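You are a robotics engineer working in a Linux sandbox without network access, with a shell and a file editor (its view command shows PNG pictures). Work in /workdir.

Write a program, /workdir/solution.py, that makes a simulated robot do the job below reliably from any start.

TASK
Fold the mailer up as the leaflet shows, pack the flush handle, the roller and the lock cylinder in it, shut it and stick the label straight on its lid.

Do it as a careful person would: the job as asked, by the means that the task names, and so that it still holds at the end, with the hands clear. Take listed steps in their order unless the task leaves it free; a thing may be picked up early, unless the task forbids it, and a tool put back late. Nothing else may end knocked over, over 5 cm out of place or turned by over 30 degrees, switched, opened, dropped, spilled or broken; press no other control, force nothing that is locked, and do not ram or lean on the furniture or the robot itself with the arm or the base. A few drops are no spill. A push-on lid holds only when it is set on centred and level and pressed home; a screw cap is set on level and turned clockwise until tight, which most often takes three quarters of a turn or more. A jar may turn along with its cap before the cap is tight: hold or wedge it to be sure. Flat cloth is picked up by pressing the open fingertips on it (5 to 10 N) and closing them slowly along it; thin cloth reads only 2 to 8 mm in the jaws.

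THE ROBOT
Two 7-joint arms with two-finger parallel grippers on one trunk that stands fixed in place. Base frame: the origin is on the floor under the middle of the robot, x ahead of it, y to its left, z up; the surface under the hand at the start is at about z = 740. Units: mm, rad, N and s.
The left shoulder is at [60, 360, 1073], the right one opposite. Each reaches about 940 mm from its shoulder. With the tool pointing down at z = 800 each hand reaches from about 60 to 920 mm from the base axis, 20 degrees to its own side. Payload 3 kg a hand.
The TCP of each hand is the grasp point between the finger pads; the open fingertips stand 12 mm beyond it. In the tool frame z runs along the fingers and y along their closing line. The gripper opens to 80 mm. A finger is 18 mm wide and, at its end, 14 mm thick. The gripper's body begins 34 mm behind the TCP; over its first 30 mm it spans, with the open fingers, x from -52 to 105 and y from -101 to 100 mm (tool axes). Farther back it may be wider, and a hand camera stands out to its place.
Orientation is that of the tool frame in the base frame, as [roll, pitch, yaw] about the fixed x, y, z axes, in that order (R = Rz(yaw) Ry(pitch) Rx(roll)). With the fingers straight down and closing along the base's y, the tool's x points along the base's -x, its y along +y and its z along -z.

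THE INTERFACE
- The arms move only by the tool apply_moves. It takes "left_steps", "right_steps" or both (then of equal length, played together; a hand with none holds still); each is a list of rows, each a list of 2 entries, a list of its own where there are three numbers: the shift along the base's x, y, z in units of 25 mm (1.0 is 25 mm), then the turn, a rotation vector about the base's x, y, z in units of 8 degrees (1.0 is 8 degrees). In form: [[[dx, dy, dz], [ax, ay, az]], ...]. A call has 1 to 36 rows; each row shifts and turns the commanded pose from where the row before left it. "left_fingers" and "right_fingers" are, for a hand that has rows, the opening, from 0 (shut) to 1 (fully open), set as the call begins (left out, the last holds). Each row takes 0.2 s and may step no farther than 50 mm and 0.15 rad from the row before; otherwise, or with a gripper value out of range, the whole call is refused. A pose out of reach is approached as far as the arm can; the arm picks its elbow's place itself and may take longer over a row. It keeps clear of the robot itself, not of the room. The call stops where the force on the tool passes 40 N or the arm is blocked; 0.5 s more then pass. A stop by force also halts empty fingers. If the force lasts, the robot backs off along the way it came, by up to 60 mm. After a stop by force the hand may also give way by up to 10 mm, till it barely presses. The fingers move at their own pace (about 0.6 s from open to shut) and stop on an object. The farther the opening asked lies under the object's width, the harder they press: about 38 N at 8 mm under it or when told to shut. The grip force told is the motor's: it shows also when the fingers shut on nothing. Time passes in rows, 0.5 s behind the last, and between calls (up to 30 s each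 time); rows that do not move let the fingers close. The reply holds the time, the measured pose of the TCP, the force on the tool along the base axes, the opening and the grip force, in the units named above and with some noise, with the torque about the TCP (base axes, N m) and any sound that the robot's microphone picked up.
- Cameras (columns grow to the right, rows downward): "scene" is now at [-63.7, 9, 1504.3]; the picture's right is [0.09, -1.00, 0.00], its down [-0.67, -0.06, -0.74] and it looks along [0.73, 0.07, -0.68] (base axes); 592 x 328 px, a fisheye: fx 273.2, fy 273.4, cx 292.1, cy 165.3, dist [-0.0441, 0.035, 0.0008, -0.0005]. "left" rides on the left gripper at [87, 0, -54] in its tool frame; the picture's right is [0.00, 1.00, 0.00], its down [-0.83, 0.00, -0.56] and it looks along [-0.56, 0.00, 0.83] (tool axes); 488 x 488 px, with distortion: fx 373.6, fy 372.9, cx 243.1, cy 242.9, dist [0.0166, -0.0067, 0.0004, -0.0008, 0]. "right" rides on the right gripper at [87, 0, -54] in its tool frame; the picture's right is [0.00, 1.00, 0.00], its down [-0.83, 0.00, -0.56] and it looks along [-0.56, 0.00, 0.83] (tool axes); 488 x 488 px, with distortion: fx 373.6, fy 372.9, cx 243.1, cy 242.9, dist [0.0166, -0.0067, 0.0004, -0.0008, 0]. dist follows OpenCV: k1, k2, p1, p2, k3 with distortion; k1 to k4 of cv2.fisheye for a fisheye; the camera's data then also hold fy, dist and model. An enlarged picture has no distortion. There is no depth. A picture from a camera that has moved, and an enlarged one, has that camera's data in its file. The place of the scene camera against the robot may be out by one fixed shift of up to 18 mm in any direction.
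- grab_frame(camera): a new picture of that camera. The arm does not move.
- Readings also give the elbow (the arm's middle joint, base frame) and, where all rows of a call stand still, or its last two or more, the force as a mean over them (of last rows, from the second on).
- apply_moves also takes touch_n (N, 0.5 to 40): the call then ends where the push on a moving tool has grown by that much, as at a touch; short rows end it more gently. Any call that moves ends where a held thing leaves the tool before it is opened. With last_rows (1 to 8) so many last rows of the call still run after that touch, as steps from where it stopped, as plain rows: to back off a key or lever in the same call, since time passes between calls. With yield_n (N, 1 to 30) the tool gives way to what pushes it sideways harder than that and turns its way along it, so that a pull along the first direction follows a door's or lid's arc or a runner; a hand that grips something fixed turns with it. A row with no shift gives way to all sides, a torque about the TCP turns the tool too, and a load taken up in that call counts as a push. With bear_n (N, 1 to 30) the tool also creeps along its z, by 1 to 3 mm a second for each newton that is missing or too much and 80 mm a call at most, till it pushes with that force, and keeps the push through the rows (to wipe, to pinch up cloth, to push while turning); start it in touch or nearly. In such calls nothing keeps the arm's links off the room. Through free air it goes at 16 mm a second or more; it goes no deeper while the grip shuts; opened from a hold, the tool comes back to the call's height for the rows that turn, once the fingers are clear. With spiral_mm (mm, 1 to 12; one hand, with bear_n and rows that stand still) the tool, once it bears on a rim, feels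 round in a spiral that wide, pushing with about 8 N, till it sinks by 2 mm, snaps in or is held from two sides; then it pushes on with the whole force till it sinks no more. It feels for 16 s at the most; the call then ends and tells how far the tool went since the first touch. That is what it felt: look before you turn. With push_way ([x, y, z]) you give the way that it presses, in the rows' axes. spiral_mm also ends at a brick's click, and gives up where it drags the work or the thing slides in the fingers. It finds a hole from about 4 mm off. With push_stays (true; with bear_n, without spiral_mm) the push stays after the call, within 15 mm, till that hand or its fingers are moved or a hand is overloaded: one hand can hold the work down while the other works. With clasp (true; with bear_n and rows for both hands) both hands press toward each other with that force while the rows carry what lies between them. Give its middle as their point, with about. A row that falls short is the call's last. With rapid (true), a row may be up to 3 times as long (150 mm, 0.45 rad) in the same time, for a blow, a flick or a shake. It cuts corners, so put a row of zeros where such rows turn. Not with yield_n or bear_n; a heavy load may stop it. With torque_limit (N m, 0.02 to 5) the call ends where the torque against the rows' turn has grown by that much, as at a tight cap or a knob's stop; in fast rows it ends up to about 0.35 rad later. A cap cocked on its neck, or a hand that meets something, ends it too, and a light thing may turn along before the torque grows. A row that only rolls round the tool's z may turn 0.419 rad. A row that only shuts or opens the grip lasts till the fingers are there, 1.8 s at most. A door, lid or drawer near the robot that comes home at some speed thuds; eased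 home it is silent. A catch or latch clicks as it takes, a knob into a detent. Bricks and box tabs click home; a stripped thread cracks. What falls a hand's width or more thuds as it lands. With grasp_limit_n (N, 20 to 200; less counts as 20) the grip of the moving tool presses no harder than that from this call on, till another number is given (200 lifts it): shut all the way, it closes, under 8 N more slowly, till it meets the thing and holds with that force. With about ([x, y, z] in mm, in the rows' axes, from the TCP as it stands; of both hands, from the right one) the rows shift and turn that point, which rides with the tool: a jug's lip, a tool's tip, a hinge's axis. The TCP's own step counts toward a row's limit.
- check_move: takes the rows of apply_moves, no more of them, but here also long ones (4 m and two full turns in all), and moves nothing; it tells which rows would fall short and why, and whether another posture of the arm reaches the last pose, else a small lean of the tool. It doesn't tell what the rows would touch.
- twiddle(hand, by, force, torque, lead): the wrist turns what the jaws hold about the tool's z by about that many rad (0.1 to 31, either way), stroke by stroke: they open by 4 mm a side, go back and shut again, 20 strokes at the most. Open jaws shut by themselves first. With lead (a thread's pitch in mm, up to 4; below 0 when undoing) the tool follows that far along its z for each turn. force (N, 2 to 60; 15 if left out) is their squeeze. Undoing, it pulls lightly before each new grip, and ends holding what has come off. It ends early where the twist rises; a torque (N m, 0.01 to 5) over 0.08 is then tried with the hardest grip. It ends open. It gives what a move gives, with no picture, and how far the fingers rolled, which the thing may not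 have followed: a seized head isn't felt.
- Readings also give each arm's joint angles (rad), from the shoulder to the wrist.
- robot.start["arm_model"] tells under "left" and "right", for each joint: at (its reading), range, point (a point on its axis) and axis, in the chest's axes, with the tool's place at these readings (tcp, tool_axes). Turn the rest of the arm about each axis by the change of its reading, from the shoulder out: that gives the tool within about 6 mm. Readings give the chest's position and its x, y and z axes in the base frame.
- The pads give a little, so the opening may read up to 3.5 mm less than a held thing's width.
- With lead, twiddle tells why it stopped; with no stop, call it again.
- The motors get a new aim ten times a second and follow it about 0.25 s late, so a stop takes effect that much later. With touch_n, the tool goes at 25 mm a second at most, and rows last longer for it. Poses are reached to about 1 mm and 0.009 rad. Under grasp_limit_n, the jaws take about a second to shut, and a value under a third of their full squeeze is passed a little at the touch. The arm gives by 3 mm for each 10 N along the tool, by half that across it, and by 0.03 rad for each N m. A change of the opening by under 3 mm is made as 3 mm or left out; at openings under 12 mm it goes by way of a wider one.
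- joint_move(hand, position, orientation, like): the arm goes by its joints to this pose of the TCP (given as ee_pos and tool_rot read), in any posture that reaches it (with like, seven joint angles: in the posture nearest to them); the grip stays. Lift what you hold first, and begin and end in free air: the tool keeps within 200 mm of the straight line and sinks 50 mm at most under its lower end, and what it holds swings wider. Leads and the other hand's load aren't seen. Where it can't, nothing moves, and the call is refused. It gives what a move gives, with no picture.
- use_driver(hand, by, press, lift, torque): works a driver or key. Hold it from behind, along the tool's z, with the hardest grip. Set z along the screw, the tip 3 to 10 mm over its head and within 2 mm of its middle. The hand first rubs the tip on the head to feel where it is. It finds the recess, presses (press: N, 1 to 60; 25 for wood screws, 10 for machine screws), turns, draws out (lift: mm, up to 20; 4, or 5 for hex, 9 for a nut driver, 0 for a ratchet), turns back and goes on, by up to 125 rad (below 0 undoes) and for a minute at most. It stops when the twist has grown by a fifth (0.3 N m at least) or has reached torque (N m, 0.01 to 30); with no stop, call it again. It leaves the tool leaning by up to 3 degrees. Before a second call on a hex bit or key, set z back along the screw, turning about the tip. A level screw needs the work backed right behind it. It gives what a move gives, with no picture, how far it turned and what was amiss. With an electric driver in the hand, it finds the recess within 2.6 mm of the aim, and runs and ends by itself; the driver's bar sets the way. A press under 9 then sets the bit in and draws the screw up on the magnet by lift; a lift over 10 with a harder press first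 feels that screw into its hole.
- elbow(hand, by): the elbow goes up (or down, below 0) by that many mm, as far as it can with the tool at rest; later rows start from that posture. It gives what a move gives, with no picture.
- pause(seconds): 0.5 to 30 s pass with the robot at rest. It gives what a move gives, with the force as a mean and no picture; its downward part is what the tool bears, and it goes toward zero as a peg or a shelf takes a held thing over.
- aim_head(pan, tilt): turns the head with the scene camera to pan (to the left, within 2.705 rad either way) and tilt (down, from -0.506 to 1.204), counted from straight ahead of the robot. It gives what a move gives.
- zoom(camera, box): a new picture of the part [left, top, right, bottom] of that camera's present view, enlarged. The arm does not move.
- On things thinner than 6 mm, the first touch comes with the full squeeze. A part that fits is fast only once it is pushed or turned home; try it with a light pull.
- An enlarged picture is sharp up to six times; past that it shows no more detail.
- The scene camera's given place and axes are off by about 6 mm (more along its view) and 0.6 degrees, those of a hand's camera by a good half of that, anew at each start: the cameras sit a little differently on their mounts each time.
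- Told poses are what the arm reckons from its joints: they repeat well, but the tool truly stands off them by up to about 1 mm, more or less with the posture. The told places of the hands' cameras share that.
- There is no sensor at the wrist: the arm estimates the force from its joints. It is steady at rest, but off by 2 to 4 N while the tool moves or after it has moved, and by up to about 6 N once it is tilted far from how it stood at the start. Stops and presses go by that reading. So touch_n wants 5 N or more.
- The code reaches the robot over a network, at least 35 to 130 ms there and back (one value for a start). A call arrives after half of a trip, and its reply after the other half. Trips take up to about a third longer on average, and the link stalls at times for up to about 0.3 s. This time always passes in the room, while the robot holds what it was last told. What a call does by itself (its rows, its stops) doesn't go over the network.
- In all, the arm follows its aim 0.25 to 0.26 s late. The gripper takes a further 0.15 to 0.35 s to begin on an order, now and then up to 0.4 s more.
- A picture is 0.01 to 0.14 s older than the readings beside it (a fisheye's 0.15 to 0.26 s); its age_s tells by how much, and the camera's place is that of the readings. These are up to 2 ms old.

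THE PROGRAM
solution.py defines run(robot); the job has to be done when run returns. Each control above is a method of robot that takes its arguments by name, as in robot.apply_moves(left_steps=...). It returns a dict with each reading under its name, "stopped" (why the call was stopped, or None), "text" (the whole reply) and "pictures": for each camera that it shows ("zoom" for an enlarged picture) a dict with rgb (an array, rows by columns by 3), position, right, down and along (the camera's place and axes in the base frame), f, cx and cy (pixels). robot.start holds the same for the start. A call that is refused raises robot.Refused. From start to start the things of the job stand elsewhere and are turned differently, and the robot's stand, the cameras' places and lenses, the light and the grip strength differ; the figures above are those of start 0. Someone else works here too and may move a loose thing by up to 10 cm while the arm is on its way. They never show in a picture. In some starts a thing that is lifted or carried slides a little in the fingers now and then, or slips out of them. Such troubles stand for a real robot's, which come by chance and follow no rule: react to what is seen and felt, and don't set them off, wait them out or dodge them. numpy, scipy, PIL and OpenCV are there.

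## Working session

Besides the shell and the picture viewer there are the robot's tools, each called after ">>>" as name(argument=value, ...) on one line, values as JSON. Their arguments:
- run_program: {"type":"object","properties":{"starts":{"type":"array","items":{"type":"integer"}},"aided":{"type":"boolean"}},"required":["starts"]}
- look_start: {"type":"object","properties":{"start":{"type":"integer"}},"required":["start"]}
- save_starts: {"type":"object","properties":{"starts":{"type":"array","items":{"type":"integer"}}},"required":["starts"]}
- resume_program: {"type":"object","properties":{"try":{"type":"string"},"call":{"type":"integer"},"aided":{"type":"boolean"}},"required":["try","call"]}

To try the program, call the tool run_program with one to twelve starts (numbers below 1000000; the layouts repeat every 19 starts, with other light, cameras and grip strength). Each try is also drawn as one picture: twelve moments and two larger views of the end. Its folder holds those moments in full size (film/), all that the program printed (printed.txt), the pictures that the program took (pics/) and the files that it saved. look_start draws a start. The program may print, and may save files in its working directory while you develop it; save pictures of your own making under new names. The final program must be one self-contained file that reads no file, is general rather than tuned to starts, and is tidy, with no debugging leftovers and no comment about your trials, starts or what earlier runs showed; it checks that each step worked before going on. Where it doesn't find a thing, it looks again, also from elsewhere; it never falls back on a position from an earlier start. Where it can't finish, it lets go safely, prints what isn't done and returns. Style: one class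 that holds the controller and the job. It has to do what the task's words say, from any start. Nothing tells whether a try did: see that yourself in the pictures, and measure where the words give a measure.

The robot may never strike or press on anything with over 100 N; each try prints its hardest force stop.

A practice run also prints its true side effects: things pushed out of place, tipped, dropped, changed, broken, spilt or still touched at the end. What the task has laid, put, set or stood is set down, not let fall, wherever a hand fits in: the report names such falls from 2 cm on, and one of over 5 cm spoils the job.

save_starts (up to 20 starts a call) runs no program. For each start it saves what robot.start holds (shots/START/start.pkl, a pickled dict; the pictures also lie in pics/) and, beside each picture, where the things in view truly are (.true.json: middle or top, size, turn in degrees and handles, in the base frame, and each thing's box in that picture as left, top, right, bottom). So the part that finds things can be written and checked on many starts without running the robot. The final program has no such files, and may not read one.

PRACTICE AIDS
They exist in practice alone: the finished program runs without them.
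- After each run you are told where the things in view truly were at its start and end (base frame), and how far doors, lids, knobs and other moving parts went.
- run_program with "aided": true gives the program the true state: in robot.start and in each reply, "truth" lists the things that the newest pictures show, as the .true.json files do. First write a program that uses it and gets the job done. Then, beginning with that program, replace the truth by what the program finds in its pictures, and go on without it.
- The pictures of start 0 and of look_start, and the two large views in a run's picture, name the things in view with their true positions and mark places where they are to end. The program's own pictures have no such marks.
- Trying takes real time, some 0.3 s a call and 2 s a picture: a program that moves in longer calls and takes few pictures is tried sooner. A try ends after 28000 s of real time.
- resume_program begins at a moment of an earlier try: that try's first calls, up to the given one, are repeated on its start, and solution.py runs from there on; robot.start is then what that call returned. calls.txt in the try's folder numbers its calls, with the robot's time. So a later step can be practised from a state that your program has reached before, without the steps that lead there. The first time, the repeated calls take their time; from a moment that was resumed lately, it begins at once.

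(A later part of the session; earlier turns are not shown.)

```bash
cd /workdir && ls -la . src src_v1 && wc -l src/*.py && cat build.py && cat src/a_geom.py
```

```text
.:
total 384
drwxr-xr-x  9 agent agent   4096 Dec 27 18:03 .
drwxr-xr-x 22 root  root    4096 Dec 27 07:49 ..
-rw-r--r--  1 agent agent    585 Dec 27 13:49 build.py
-rw-r--r--  1 agent agent    484 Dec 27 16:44 crop.py
-rw-r--r--  1 agent agent   1095 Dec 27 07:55 dev.py
-rw-r--r--  1 agent agent   1234 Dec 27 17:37 exp.py
-rw-r--r--  1 agent agent   2538 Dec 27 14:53 ik.py
-rw-r--r--  1 agent agent   7432 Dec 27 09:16 lib0.py
-rw-r--r--  1 agent agent  22722 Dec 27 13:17 lib1.py
-rw-r--r--  1 agent agent    238 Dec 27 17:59 lk.py
-rw-r--r--  1 agent agent   3926 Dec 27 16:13 mock.py
-rw-r--r--  1 agent agent   4600 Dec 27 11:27 model.py
-rw-r--r--  1 agent agent    790 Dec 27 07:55 mont.py
-rw-r--r--  1 agent agent    274 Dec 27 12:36 o1.txt
-rw-r--r--  1 agent agent    260 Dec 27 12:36 o2.txt
-rw-r--r--  1 agent agent   1410 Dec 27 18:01 off.py
-rw-r--r--  1 agent agent   1305 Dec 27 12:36 opt1.py
drwxr-xr-x  2 agent agent   4096 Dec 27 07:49 pics
drwxr-xr-x 95 agent agent   4096 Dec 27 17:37 runs
drwxr-xr-x 21 agent agent   4096 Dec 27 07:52 shots
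-rw-r--r--  1 agent agent 220518 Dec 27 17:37 solution.py
drwxr-xr-x  2 agent agent   4096 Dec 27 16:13 src
drwxr-xr-x  2 agent agent   4096 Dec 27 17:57 src_v1
drwxr-xr-x  3 agent agent   4096 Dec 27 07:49 start0
-rw-r--r--  1 agent agent   1199 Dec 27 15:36 t.py
-rw-r--r--  1 agent agent    688 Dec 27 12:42 t1.py
-rw-r--r--  1 agent agent   1144 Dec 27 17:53 t2.py
-rw-r--r--  1 agent agent    673 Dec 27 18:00 t3.py
-rw-r--r--  1 agent agent    774 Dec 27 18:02 t4.py
-rw-r--r--  1 agent agent    438 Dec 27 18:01 t5.py
-rw-r--r--  1 agent agent   1643 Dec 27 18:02 t6.py
-rw-r--r--  1 agent agent    632 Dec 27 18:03 t7.py
drwxr-xr-x  2 agent agent   4096 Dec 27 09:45 v

src:
total 120
drwxr-xr-x 2 agent agent  4096 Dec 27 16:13 .
drwxr-xr-x 9 agent agent  4096 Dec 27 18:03 ..
-rw-r--r-- 1 agent agent 12620 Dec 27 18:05 a_geom.py
-rw-r--r-- 1 agent agent 11375 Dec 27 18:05 b_ctl.py
-rw-r--r-- 1 agent agent 15306 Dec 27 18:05 c_see.py
-rw-r--r-- 1 agent agent  8437 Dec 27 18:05 d_things.py
-rw-r--r-- 1 agent agent 18499 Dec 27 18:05 e_open.py
-rw-r--r-- 1 agent agent 14795 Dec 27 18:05 f_fold.py
-rw-r--r-- 1 agent agent  9021 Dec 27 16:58 g_finish.py
-rw-r--r-- 1 agent agent  8145 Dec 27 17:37 z_dev.py

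src_v1:
total 108
drwxr-xr-x 2 agent agent  4096 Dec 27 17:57 .
drwxr-xr-x 9 agent agent  4096 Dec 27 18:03 ..
-rw-r--r-- 1 agent agent  9526 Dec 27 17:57 a_geom.py
-rw-r--r-- 1 agent agent  8390 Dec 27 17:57 b_ctl.py
-rw-r--r-- 1 agent agent 11120 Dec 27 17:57 c_see.py
-rw-r--r-- 1 agent agent  8500 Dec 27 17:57 d_things.py
-rw-r--r-- 1 agent agent 16216 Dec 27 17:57 e_open.py
-rw-r--r-- 1 agent agent 12829 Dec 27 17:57 f_fold.py
-rw-r--r-- 1 agent agent  9021 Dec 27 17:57 g_finish.py
-rw-r--r-- 1 agent agent  8145 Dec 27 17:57 z_dev.py
  289 src/a_geom.py
  233 src/b_ctl.py
  269 src/c_see.py
  150 src/d_things.py
  356 src/e_open.py
  288 src/f_fold.py
  190 src/g_finish.py
  140 src/z_dev.py
 1915 total
import sys,glob,base64,zlib,pickle
# build.py [run ckname]
ck=''
if len(sys.argv)>2:
    f=glob.glob('/workdir/runs/%s*/**/ck_%s.pkl'%(sys.argv[1],sys.argv[2]),recursive=True)[0]
    ck=base64.b64encode(zlib.compress(open(f,'rb').read())).decode(); print(f,'call',pickle.load(open(f,'rb'))['n'])
s=''.join(open(f).read() for f in sorted(glob.glob('/workdir/src/[a-g]_*.py')))+open('/workdir/src/z_dev.py').read()+'\nUSE_TRUTH = False; VERBOSE = False\n'+open('/workdir/exp.py').read()+'\nCHECKPOINT = %r\n'%ck
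compile(s,'solution.py','exec'); open('/workdir/solution.py','w').write(s)
"""Fold a roll-end mailer with two arms, pack it, shut it and label it.

Lengths are in mm and angles in degrees. A pose is a pair (position, rotation) of a
hand's TCP. Unless said otherwise it is given in the mailer's frame: the origin lies on
the table under the middle of the mailer's base, x runs to its right, y toward its lid.
"""
import itertools
import re
from functools import partial

import cv2
import numpy as np
from scipy.optimize import minimize
from scipy.spatial.transform import Rotation

TABLE = 740.0
CARD = 3.0
HANDS = ('left', 'right')
SIDE = {'left': -1, 'right': 1}
OTHER = {'left': 'right', 'right': 'left'}


def vec(*values):
    return np.array(values, float)


def sin(angle):
    return np.sin(np.radians(angle))


def cos(angle):
    return np.cos(np.radians(angle))


def wrap(angle, period=360):
    return (angle + period / 2) % period - period / 2


def turn(axis, angle):
    return Rotation.from_euler(axis, angle, degrees=True)


def axes(z, x):
    """The rotation whose z axis is z and whose x axis lies nearest to x."""
    z = np.array(z, float) / np.linalg.norm(z)
    x = np.array(x, float) - z * np.dot(x, z)
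    x /= np.linalg.norm(x)
    return Rotation.from_matrix(np.stack([x, np.cross(z, x), z], 1))


def at(point, rot, spot=(0, 0, 12)):
    """The pose that brings a spot of the tool (its fingertips, if not given) to a point."""
    return np.array(point, float) - rot.apply(np.array(spot, float)), rot


def about(pose, centre, rot):
    centre = np.array(centre, float)
    return centre + rot.apply(pose[0] - centre), rot * pose[1]


def shifted(pose, dx=0.0, dy=0.0, dz=0.0):
    return pose[0] + vec(dx, dy, dz), pose[1]


def back(pose, distance):
    """The pose drawn back along the fingers."""
    return pose[0] - pose[1].apply([0, 0, distance]), pose[1]


def stride(start, end, step, spin):
    """How many steps of at most step mm and spin rad lead from one pose to another."""
    return int(np.ceil(max(1, np.linalg.norm(end[0] - start[0]) / step,
                           (end[1] * start[1].inv()).magnitude() / spin)))


def between(start, end, count):
    """Evenly spaced poses after one pose, up to another."""
    twist = (end[1] * start[1].inv()).as_rotvec()
    return [(start[0] + (end[0] - start[0]) * share, Rotation.from_rotvec(twist * share) * start[1])
            for share in np.arange(1, count + 1) / count]


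def listed(path):
    return path if isinstance(path, list) else [path]


def apart(place, other):
    """How far, at most, the mailer's corners are from where they would be at another place."""
    return np.linalg.norm(place[:2] - other[:2]) + 2 * abs(wrap(place[2] - other[2]))


def corners(low, high):
    return np.array(list(itertools.product(*zip(low, high))), float)


def lattice(low, high, spacing=25):
    """Points that cover a rectangle on the table."""
    xs, ys = (np.linspace(a, b, int((b - a) / spacing) + 2) for a, b in zip(low, high))
    return np.array([(x, y, 0) for x in xs for y in ys])


def mirrored(half):
    return half + [(-x, y) for x, y in reversed(half)]


def blank_panels():
    """name: (parent, a point of its crease, the axis that folds it up, its flat outline)"""
    panels = {
        'base': (None, None, None, mirrored([(108.3, -56.5), (108.3, 56.5)])),
        'front': ('base', (0, -56.5), (-1, 0), mirrored([(104.8, -115.5), (104.8, -56.5)])),
        'back': ('base', (0, 56.5), (1, 0), mirrored([(104.8, 56.5), (104.8, 115.5)])),
        'lid': ('back', (0, 115.5), (1, 0), mirrored([(97, 115.5), (97, 225)])),
        'tuck': ('lid', (0, 225), (1, 0),
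                 mirrored([(91.5, 225), (91, 256), (88, 267), (80, 274.5), (69, 277)])),
    }
    ear = [(104.8, 58.5), (156, 60), (156, 97), (131, 111), (104.8, 113.5)]
    sides = {
        'back ear': ('back', 104.8, ear),
        'front ear': ('front', 104.8, [(x, -y) for x, y in ear]),
        'outer': ('base', 108.3, [(108.3, -57.5), (167.3, -57.5), (167.3, 57.5), (108.3, 57.5)]),
        'top': ('outer', 167.3, [(167.3, -54), (174.2, -54), (174.2, 54), (167.3, 54)]),
        'inner': ('top', 174.2, [(174.2, -53.5), (230.5, -51.5), (230.5, 51.5), (174.2, 53.5)]),
        'wing': ('lid', 97, [(97, 117), (107, 120.5), (120.5, 130), (136, 147.5), (146, 165),
                             (146, 201.5), (97, 216)]),
    }
    for hand, s in SIDE.items():
        for name, (parent, crease, outline) in sides.items():
            parent = parent if parent in panels else f'{hand} {parent}'
            panels[f'{hand} {name}'] = (parent, (s * crease, 0), (0, -s),
                                        [(s * x, y) for x, y in outline])
    return panels


def rim_of(panels, spacing=5.0):
    """Points along the rims of all panels: each one's panel, place, and way outward."""
    names, points, outs = [], [], []
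    for name, (_, _, _, outline) in panels.items():
        outline = np.array(outline, float)
        for start, end in zip(outline, np.roll(outline, -1, 0)):
            length = np.linalg.norm(end - start)
            out = (end - start)[::-1] * (1, -1) / length
            count = max(1, int(length / spacing))
            names += [name] * count
            points += [start + (end - start) * (i + 0.5) / count for i in range(count)]
            outs += [out * np.sign(out @ (start - outline.mean(0)))] * count
    return np.array(names), np.array(points), np.array(outs)


def inside(outline, points, margin=0.0):
    """Whether points lie within a convex outline, by a margin."""
    outline = np.array(outline, float)
    inward = (np.roll(outline, -1, 0) - outline)[:, ::-1] * (1, -1)
    inward /= np.linalg.norm(inward, axis=1, keepdims=True)
    inward *= np.sign(inward[0] @ (outline.mean(0) - outline[0]))
    return (points @ inward.T - (outline * inward).sum(1)).min(1) > margin


PANELS = blank_panels()
CREASES = [name for name in PANELS if name != 'base']
RIM_PANELS, RIM_POINTS, RIM_OUTS = rim_of(PANELS)
RIM_INDEX = np.array([list(PANELS).index(name) for name in RIM_PANELS])
CUT = ~np.any([inside(panel[3], RIM_POINTS + 0.5 * RIM_OUTS) for panel in PANELS.values()], 0)
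BLANK = np.array([(x, y, 0) for panel in PANELS.values() for x, y in panel[3]])


def panel_frames(state):
    """Rotation matrix and shift that take each flat panel to its place in the base frame."""
    c, s = cos(state['yaw']), sin(state['yaw'])
    frames = {'base': (np.array([[c, -s, 0], [s, c, 0], [0, 0, 1]]),
                       vec(state['x'], state['y'], TABLE + CARD / 2))}
    for name in CREASES:
        parent, (px, py), (ax, ay), _ = PANELS[name]
        cross = np.array([[0, 0, ay], [0, 0, -ax], [-ay, ax, 0]], float)
        rot = np.eye(3) + sin(state[name]) * cross + (1 - cos(state[name])) * cross @ cross
        crease = vec(px, py, 0)
        parent_rot, parent_shift = frames[parent]
        frames[name] = parent_rot @ rot, parent_shift + parent_rot @ (crease - rot @ crease)
    return frames


def panel_points(frames, name, points, face=0):
    """Points of a flat panel in the base frame; face is 1 inside, -1 outside, 0 between."""
    rot, shift = frames[name]
    return np.array(points, float) @ rot[:, :2].T + shift + rot[:, 2] * face * CARD / 2


def rim_points(frames, face=0, offsets=0.0):
    """All points of the panels' rims in the base frame, maybe offset within their panels."""
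    rots, shifts = (np.array(values)[RIM_INDEX] for values in zip(*(frames[name] for name in PANELS)))
    flat = np.column_stack([RIM_POINTS + offsets, np.broadcast_to(face * CARD / 2, len(RIM_POINTS))])
    return np.einsum('nij,nj->ni', rots, flat) + shifts


def hand_boxes(opening):
    """Boxes (low corner, high corner) in the tool frame that hold a hand, fingers first."""
    boxes = []
    for s in (-1, 1):
        for thick, z0, z1 in ((14, -7, 12), (24, -34, -7)):
            y0, y1 = sorted((s * opening / 2, s * (opening / 2 + thick)))
            boxes.append(((-10, y0, z0), (10, y1, z1)))
    return boxes + [((-22, -101, -66), (22, 101, -34)), ((-32, -101, -100), (32, 101, -48)),
                    ((-52, -18, -86), (-28, 18, -42)), ((28, -15, -85), (112, 15, -42)),
                    ((-50, -50, -230), (50, 50, -100))]


def project(camera, points):
    """Pixel and depth of points of the base frame."""
    local = (np.asarray(points, float) - camera['position']) @ camera['axes']
    depth = local[..., 2]
    a, b = (local[..., i] / np.maximum(depth, 1e-3) for i in (0, 1))
    square = a * a + b * b
    if camera.get('model') == 'fisheye':
        radius = np.sqrt(square) + 1e-12
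        angle = np.arctan(radius)
        gain = angle * np.polyval([*camera['dist'][::-1], 1], angle ** 2) / radius
        a, b = a * gain, b * gain
    elif camera.get('dist') is not None:
        k1, k2, p1, p2, k3 = camera['dist']
        gain = np.polyval([k3, k2, k1, 1], np.minimum(square, 1.5))
        a, b = (a * gain + 2 * p1 * a * b + p2 * (square + 2 * a * a),
                b * gain + 2 * p2 * a * b + p1 * (square + 2 * b * b))
    return np.stack([camera['f'] * a + camera['cx'],
                     camera.get('fy', camera['f']) * b + camera['cy']], -1), depth


def homography(view):
    """The matrix that takes a direction to its pixel in a picture without distortion."""
    return np.array([[view['f'], 0, view['cx']], [0, view['f'], view['cy']], [0, 0, 1]]) @ view['axes'].T


def sample(image, pixels, outside=0.0):
    """An image's values at an array (rows, columns, 2) of pixels."""
    pixels = np.clip(pixels, -1e4, 1e4).astype(np.float32)
    return cv2.remap(image, pixels[..., 0], pixels[..., 1], cv2.INTER_LINEAR,
                     borderValue=(outside,) * 4)


def fill(mask, pixels, convex=False):
    """Paint a polygon, or the hull of some pixels, into a mask."""
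    pixels = np.round(np.clip(pixels, -1e4, 1e4) * 16).astype(np.int32)
    cv2.fillPoly(mask, [cv2.convexHull(pixels) if convex else pixels], 1, shift=4)


def chroma(rgb, blur=0.8):
    """Redness and yellowness, which shadows hardly change, and the log of the brightness."""
    log = np.log(cv2.GaussianBlur(rgb.astype(np.float32), (0, 0), blur) + 4)
    return np.stack([log[..., 0] - log[..., 1], log[..., 1] - log[..., 2], log[..., 1]], -1)


BALL = np.array([v / np.linalg.norm(v) for v in itertools.product((-1, 0, 1), repeat=3) if any(v)])
CARD_TINT = vec(0.12, 0.125)
CELL = 4.0
MAP = np.stack(np.meshgrid(np.arange(120, 960, CELL), np.arange(-760, 560, CELL), indexing='ij'), -1)
ANYWHERE = np.ones(MAP.shape[:2], bool)
ACROSS = axes([0, 0, -1], [0, -1, 0])
ALONG = {hand: axes([0, 0, -1], [s, 0, 0]) for hand, s in SIDE.items()}
NEUTRAL = axes([0, 0, -1], [-1, 0, 0])
# joint angles of a parked arm: with the elbow up, and swung out by 55, 75 and 35 degrees
POSTURES = (vec(0, -0.2, 0, 2.6, 0, 0.8, 0), vec(-1.86, 0.95, 1.82, 2.52, -1.01, 1.2, 0.63),
            vec(-1.76, 1.28, 1.81, 2.5, -1.21, 1.48, 0.75), vec(-2.01, 0.63, 1.91, 2.56, -0.74, 0.97, 0.45))
ITEMS = {'flush handle': (110, 32, 17), 'roller': (82, 23, 17), 'lock cylinder': (60, 32, 14)}
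# width in the jaws, whether it is taken by its length, how far from its middle
GRIPS = {'flush handle': (32, False, 20), 'roller': (23, False, 0), 'lock cylinder': (60, True, 0)}
# in the tray: the fingertips' place, the hand's turn, the opening that lets go, a last shift
BERTHS = {'flush handle': ((-53, 10, 27), turn('x', 13) * ALONG['left'], 38, 0),
          'roller': ((60, 0, 19), ACROSS, 34, 9),
          'lock cylinder': ((-20, -25, 19), ACROSS, 68, 0)}
# a flap's length, where along it it is pushed, how far it is bent, the jaws' opening,
# how far the hand tilts at the end and how far it leans from the start
FLAPS = {'inner': (55.8, 0, 172, 20, 0, 0), 'back ear': (51.2, 76, 143, 40, 15, 22)}
CAMERA_PLACE, CAMERA_VIEW = vec(87, 0, -54), vec(-0.56, 0, 0.83)
HAND_HULL = np.concatenate([corners(*box) for box in hand_boxes(80)])
HAND_POINTS = np.concatenate([lattice((-32, -101), (32, 101)), lattice((-52, -18), (112, 18))])
BLANK_POINTS = np.array([(x, y, 0) for x, y in RIM_POINTS[::4]] + list(BLANK))
WORK_LANES = lattice((-305, -60), (305, 125))
SQUEEZE_LANES = np.concatenate([lattice((-365, -34), (365, 34)), lattice((-282, -112), (282, 54))])
PIVOT = vec(0, 40, 0)
FRONT_CREASE, BACK_CREASE, LID_CREASE = vec(0, -56.5, 1.5), vec(0, 56.5, 1.5), vec(0, 56.5, 60.5)
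LABEL = (76, 90)
LABEL_HEIGHT = 75.0


def item_extent(name):
    """Half the length and width that an item may take up, the roller's wheels included."""
    return vec(49, 20) if name == 'roller' else vec(*ITEMS[name][:2]) / 2


class Trouble(Exception):
    """A step did not go as it should."""
```

```bash
cd /workdir && cat src/b_ctl.py
```

```text
class MailerJob:
    """The controller and the job."""

    def __init__(self, robot):
        self.robot = robot
        self.reading = robot.start
        self.arms = robot.start['arm_model']
        self.chest = vec(*robot.start['chest position'])
        self.aim = {hand: self.measured(hand) for hand in HANDS}
        self.state = {'x': 480.0, 'y': -50.0, 'yaw': -90.0, **dict.fromkeys(CREASES, 0.0),
                      **{(camera, i): 0.0 for camera in ('scene', *HANDS) for i in range(6)}}
        self.table_tint = {}
        self.table_light = {}
        self.items = {}
        self.overview = self.backdrop = self.label = self.work = self.taken = None
        self.locked = set()
        self.clicks = 0
        self.work_in(0, 0, -90)

    # ---- frames and readings

    def work_in(self, x, y, yaw):
        """Give poses in the frame of a thing that stands at this place on the table."""
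        self.origin, self.heading = vec(x, y, TABLE), turn('z', yaw)

    def work_on_mailer(self):
        self.work_in(*self.mailer_place())

    def mailer_place(self):
        return vec(self.state['x'], self.state['y'], self.state['yaw'])

    def to_base(self, pose):
        return self.origin + self.heading.apply(pose[0]), self.heading * pose[1]

    def to_work(self, pose):
        return self.heading.inv().apply(pose[0] - self.origin), self.heading.inv() * pose[1]

    def measured(self, hand):
        return (np.array(self.reading[hand + '_ee_pos'], float),
                Rotation.from_euler('xyz', self.reading[hand + '_tool_rot']))

    def now(self, hand):
        return self.to_work(self.aim[hand])

    def joints(self, hand):
        return vec(*self.reading[hand + '_joint angles'])

    def opening(self, hand):
        return self.reading[hand + '_opening']

    def take(self, reading):
        self.reading = reading
        self.clicks += sum(line.count('click') for line in reading['text'].splitlines() if 'heard' in line)

    def settle(self, *hands):
        """Take a hand's aim from where it is, after a stop or so that no error adds up."""
        for hand in hands:
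            self.aim[hand] = self.measured(hand)

    # ---- the arms' postures

    def arm_pose(self, hand, joints):
        """For some joint angles: the TCP's place and axes, its rates by joint, and the joints' places."""
        arm = self.arms[hand]
        rot, shift, points, ways = np.eye(3), np.zeros(3), [], []
        for point, axis, angle in zip(arm['point'], arm['axis'], joints - arm['at']):
            points.append(rot @ point + shift)
            ways.append(rot @ axis)
            swing = cv2.Rodrigues(ways[-1] * angle)[0]
            rot, shift = swing @ rot, swing @ (shift - points[-1]) + points[-1]
        tcp = rot @ arm['tcp'] + shift
        rates = np.hstack([np.cross(ways, tcp - points) / 300, ways]).T
        return tcp + self.chest, rot @ np.transpose(arm['tool_axes']), rates, points + self.chest

    def follow(self, hand, joints, poses):
        """Lead an arm's model through poses of the base frame by the least motion of its joints.

        Returns the last joint angles and the arm's ease, which is under 1 if it comes near a
        joint's end, a singular posture or the trunk.
        """
        low, high = np.transpose(self.arms[hand]['range'])
        ease = 1.0
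        for position, rot in poses:
            for _ in range(2):
                tcp, tool, rates, points = self.arm_pose(hand, joints)
                error = np.r_[(position - tcp) / 300, cv2.Rodrigues(rot.as_matrix() @ tool.T)[0].ravel()]
                joints = joints + rates.T @ np.linalg.solve(rates @ rates.T + 1e-3 * np.eye(6), error)
            ease = min(ease, np.minimum(joints - low, high - joints).min() / 0.12,
                       np.linalg.svd(rates, compute_uv=False)[-1] / 0.3, (-SIDE[hand] * points[3, 1] - 150) / 80)
        return joints, ease

    def ease(self, hand, path, posture=None):
        """An arm's ease on its way to and along a path: as it stands, or once parked in a posture."""
        start, joints = self.now(hand), self.joints(hand)
        if posture is not None:
            start, joints = self.parking(hand), self.parked_joints(hand, posture)
        way = [self.to_base(pose) for pose in (start, *self.route(start, path[0]), *path[1:])]
        return self.follow(hand, joints, [pose for ends in zip(way, way[1:])
                                          for pose in between(*ends, stride(*ends, 70, 0.25))])[1]

    def best_posture(self, hand, path):
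        """The ease and the posture (None for the present one) that suit a path best."""
        best = self.ease(hand, path), None
        for posture in POSTURES:
            if best[0] > 0.95:
                break
            ease = self.ease(hand, path, posture)
            if ease > best[0] + 0.05:
                best = ease, posture
        return best

    def parking(self, hand):
        """A pose at the mailer's side, where a hand hides nothing."""
        out = max(400 - SIDE[hand] * self.state['y'], 400)
        return self.to_work((vec(480, -SIDE[hand] * out, TABLE + 240), NEUTRAL))

    def parked_joints(self, hand, posture):
        start = self.arm_pose(hand, posture)[0], NEUTRAL
        return self.follow(hand, posture, between(start, self.to_base(self.parking(hand)), 5))[0]

    def park_in(self, hand, posture):
        """From free air, take an arm by its joints to its parking place."""
        position, rot = self.to_base(self.parking(hand))
        try:
            self.take(self.robot.joint_move(hand=hand, position=position.tolist(),
                                            orientation=rot.as_euler('xyz').tolist(),
                                            like=self.parked_joints(hand, posture).tolist()))
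        except self.robot.Refused:
            pass
        self.settle(hand)

    # ---- moving

    def spread(self, paths, step, spin):
        """Both hands' paths in the base frame, equally long and cut into short steps."""
        paths = {hand: [self.to_base(pose) for pose in listed(path)] for hand, path in paths.items()}
        last, poses = dict(self.aim), {hand: [] for hand in HANDS}
        for i in range(max(map(len, paths.values()), default=1)):
            goal = {**last, **{hand: path[min(i, len(path) - 1)] for hand, path in paths.items()}}
            count = max(stride(last[hand], goal[hand], step, spin) for hand in HANDS)
            for hand in HANDS:
                poses[hand] += between(last[hand], goal[hand], count)
            last = goal
        return poses

    def rows(self, poses):
        """The rows that lead both hands from their aims through poses of the base frame."""
        return {hand + '_steps': [[((after[0] - before[0]) / 25).tolist(),
                                   ((after[1] * before[1].inv()).as_rotvec(degrees=True) / 8).tolist()]
                                  for before, after in zip([self.aim[hand], *path], path)]
                for hand, path in poses.items()}

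    def move(self, paths=None, jaws=None, step=45, spin=0.14, wait=0, strict=True, loose=False, **options):
        """Lead hands along paths (hand: a pose or a list of poses) with these jaw openings.

        wait adds still rows at the end. A move that is stopped or falls short raises
        Trouble, or returns False if it is not strict. In a loose move, card is meant to
        slide in the fingers, and that does not end it.
        """
        poses = self.spread(paths or {}, step, spin)
        fingers = {hand + '_fingers': width / 80 for hand, width in (jaws or {}).items()}
        for hand in HANDS:
            poses[hand] += poses[hand][-1:] * wait
        while poses['left']:
            part, done = {hand: poses[hand][:36] for hand in HANDS}, 36
            self.take(self.robot.apply_moves(**self.rows(part), **fingers, **options))
            self.aim = {hand: part[hand][-1] for hand in HANDS}
            slip = re.search(r'row (\d+).*left the tool', self.reading['stopped'] or '')
            lag = max(np.linalg.norm(self.measured(hand)[0] - self.aim[hand][0]) for hand in HANDS)
            if slip and loose:
                self.settle(*HANDS)
                done = max(int(slip[1]) - 1, 1)
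            elif self.reading['stopped'] or lag > 16 or 'out of reach' in self.reading['text']:
                self.settle(*HANDS)
                if strict:
                    raise Trouble(self.reading['stopped'] or 'a hand fell short of its way')
                return False
            poses, fingers = {hand: poses[hand][done:] for hand in HANDS}, {}
        return True

    def can_reach(self, paths):
        """Whether the robot itself finds no fault with going to and along some paths."""
        paths = {hand: self.route(self.now(hand), path[0]) + path[1:] for hand, path in paths.items()}
        reply = self.robot.check_move(**self.rows(self.spread(paths, 1e4, 1.5)))
        return not any(reply.get(hand + ' hand would fall short') for hand in HANDS)

    def route(self, start, goal, height=None):
        """Up, across with all of the hand over a height, and down; the wrist never winds up."""
        if height is None:
            height = max(self.mailer_points()[:, 2].max() - TABLE, LABEL_HEIGHT) + 25
        ends = [self.to_base(start), self.to_base(goal)]
        rolls, leans = [], []
        for _, rot in ends:
            _, _, z, w = (rot * NEUTRAL.inv()).as_quat()
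            rolls.append(wrap(2 * np.degrees(np.arctan2(z, w))))
            leans.append((rot * NEUTRAL.inv() * turn('z', -rolls[-1])).as_rotvec())
        poses = []
        for share in np.linspace(0, 1, 5):
            position, roll, lean = (a + (b - a) * share for a, b in ([p for p, _ in ends], rolls, leans))
            rot = Rotation.from_rotvec(lean) * turn('z', roll) * NEUTRAL
            lack = TABLE + height - (position + rot.apply(HAND_HULL))[:, 2].min()
            poses.append(self.to_work(shifted((position, rot), dz=max(lack, 0))))
        return poses + [goal]

    def suit(self, paths):
        """Give the arms postures in which they follow some paths with ease."""
        for hand, path in paths.items():
            posture = self.best_posture(hand, listed(path))[1]
            if posture is not None:
                self.park(hand)
                self.park_in(hand, posture)

    def travel(self, paths, jaws=None):
        """Take hands through free air to the first poses of their paths."""
        self.suit(paths)
        self.move({hand: self.route(self.now(hand), listed(path)[0]) for hand, path in paths.items()}, jaws)
        self.settle(*paths)

    def parked(self, hand):
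        return stride(self.now(hand), self.parking(hand), 40, 0.1) == 1

    def park(self, *hands):
        routes = {hand: self.route(self.now(hand), self.parking(hand)) for hand in hands if not self.parked(hand)}
        if routes and not self.move(routes, strict=False):
            for hand in routes:
                if self.reading['stopped'] or self.now(hand)[0][2] < 110:
                    raise Trouble('a hand cannot get clear')
                self.park_in(hand, POSTURES[0])
        self.settle(*routes)

    def let_go(self, hand, opening=30, distance=70):
        self.move(jaws={hand: opening}, wait=2, loose=True)
        self.move({hand: back(self.now(hand), distance)}, step=20, loose=True)
```

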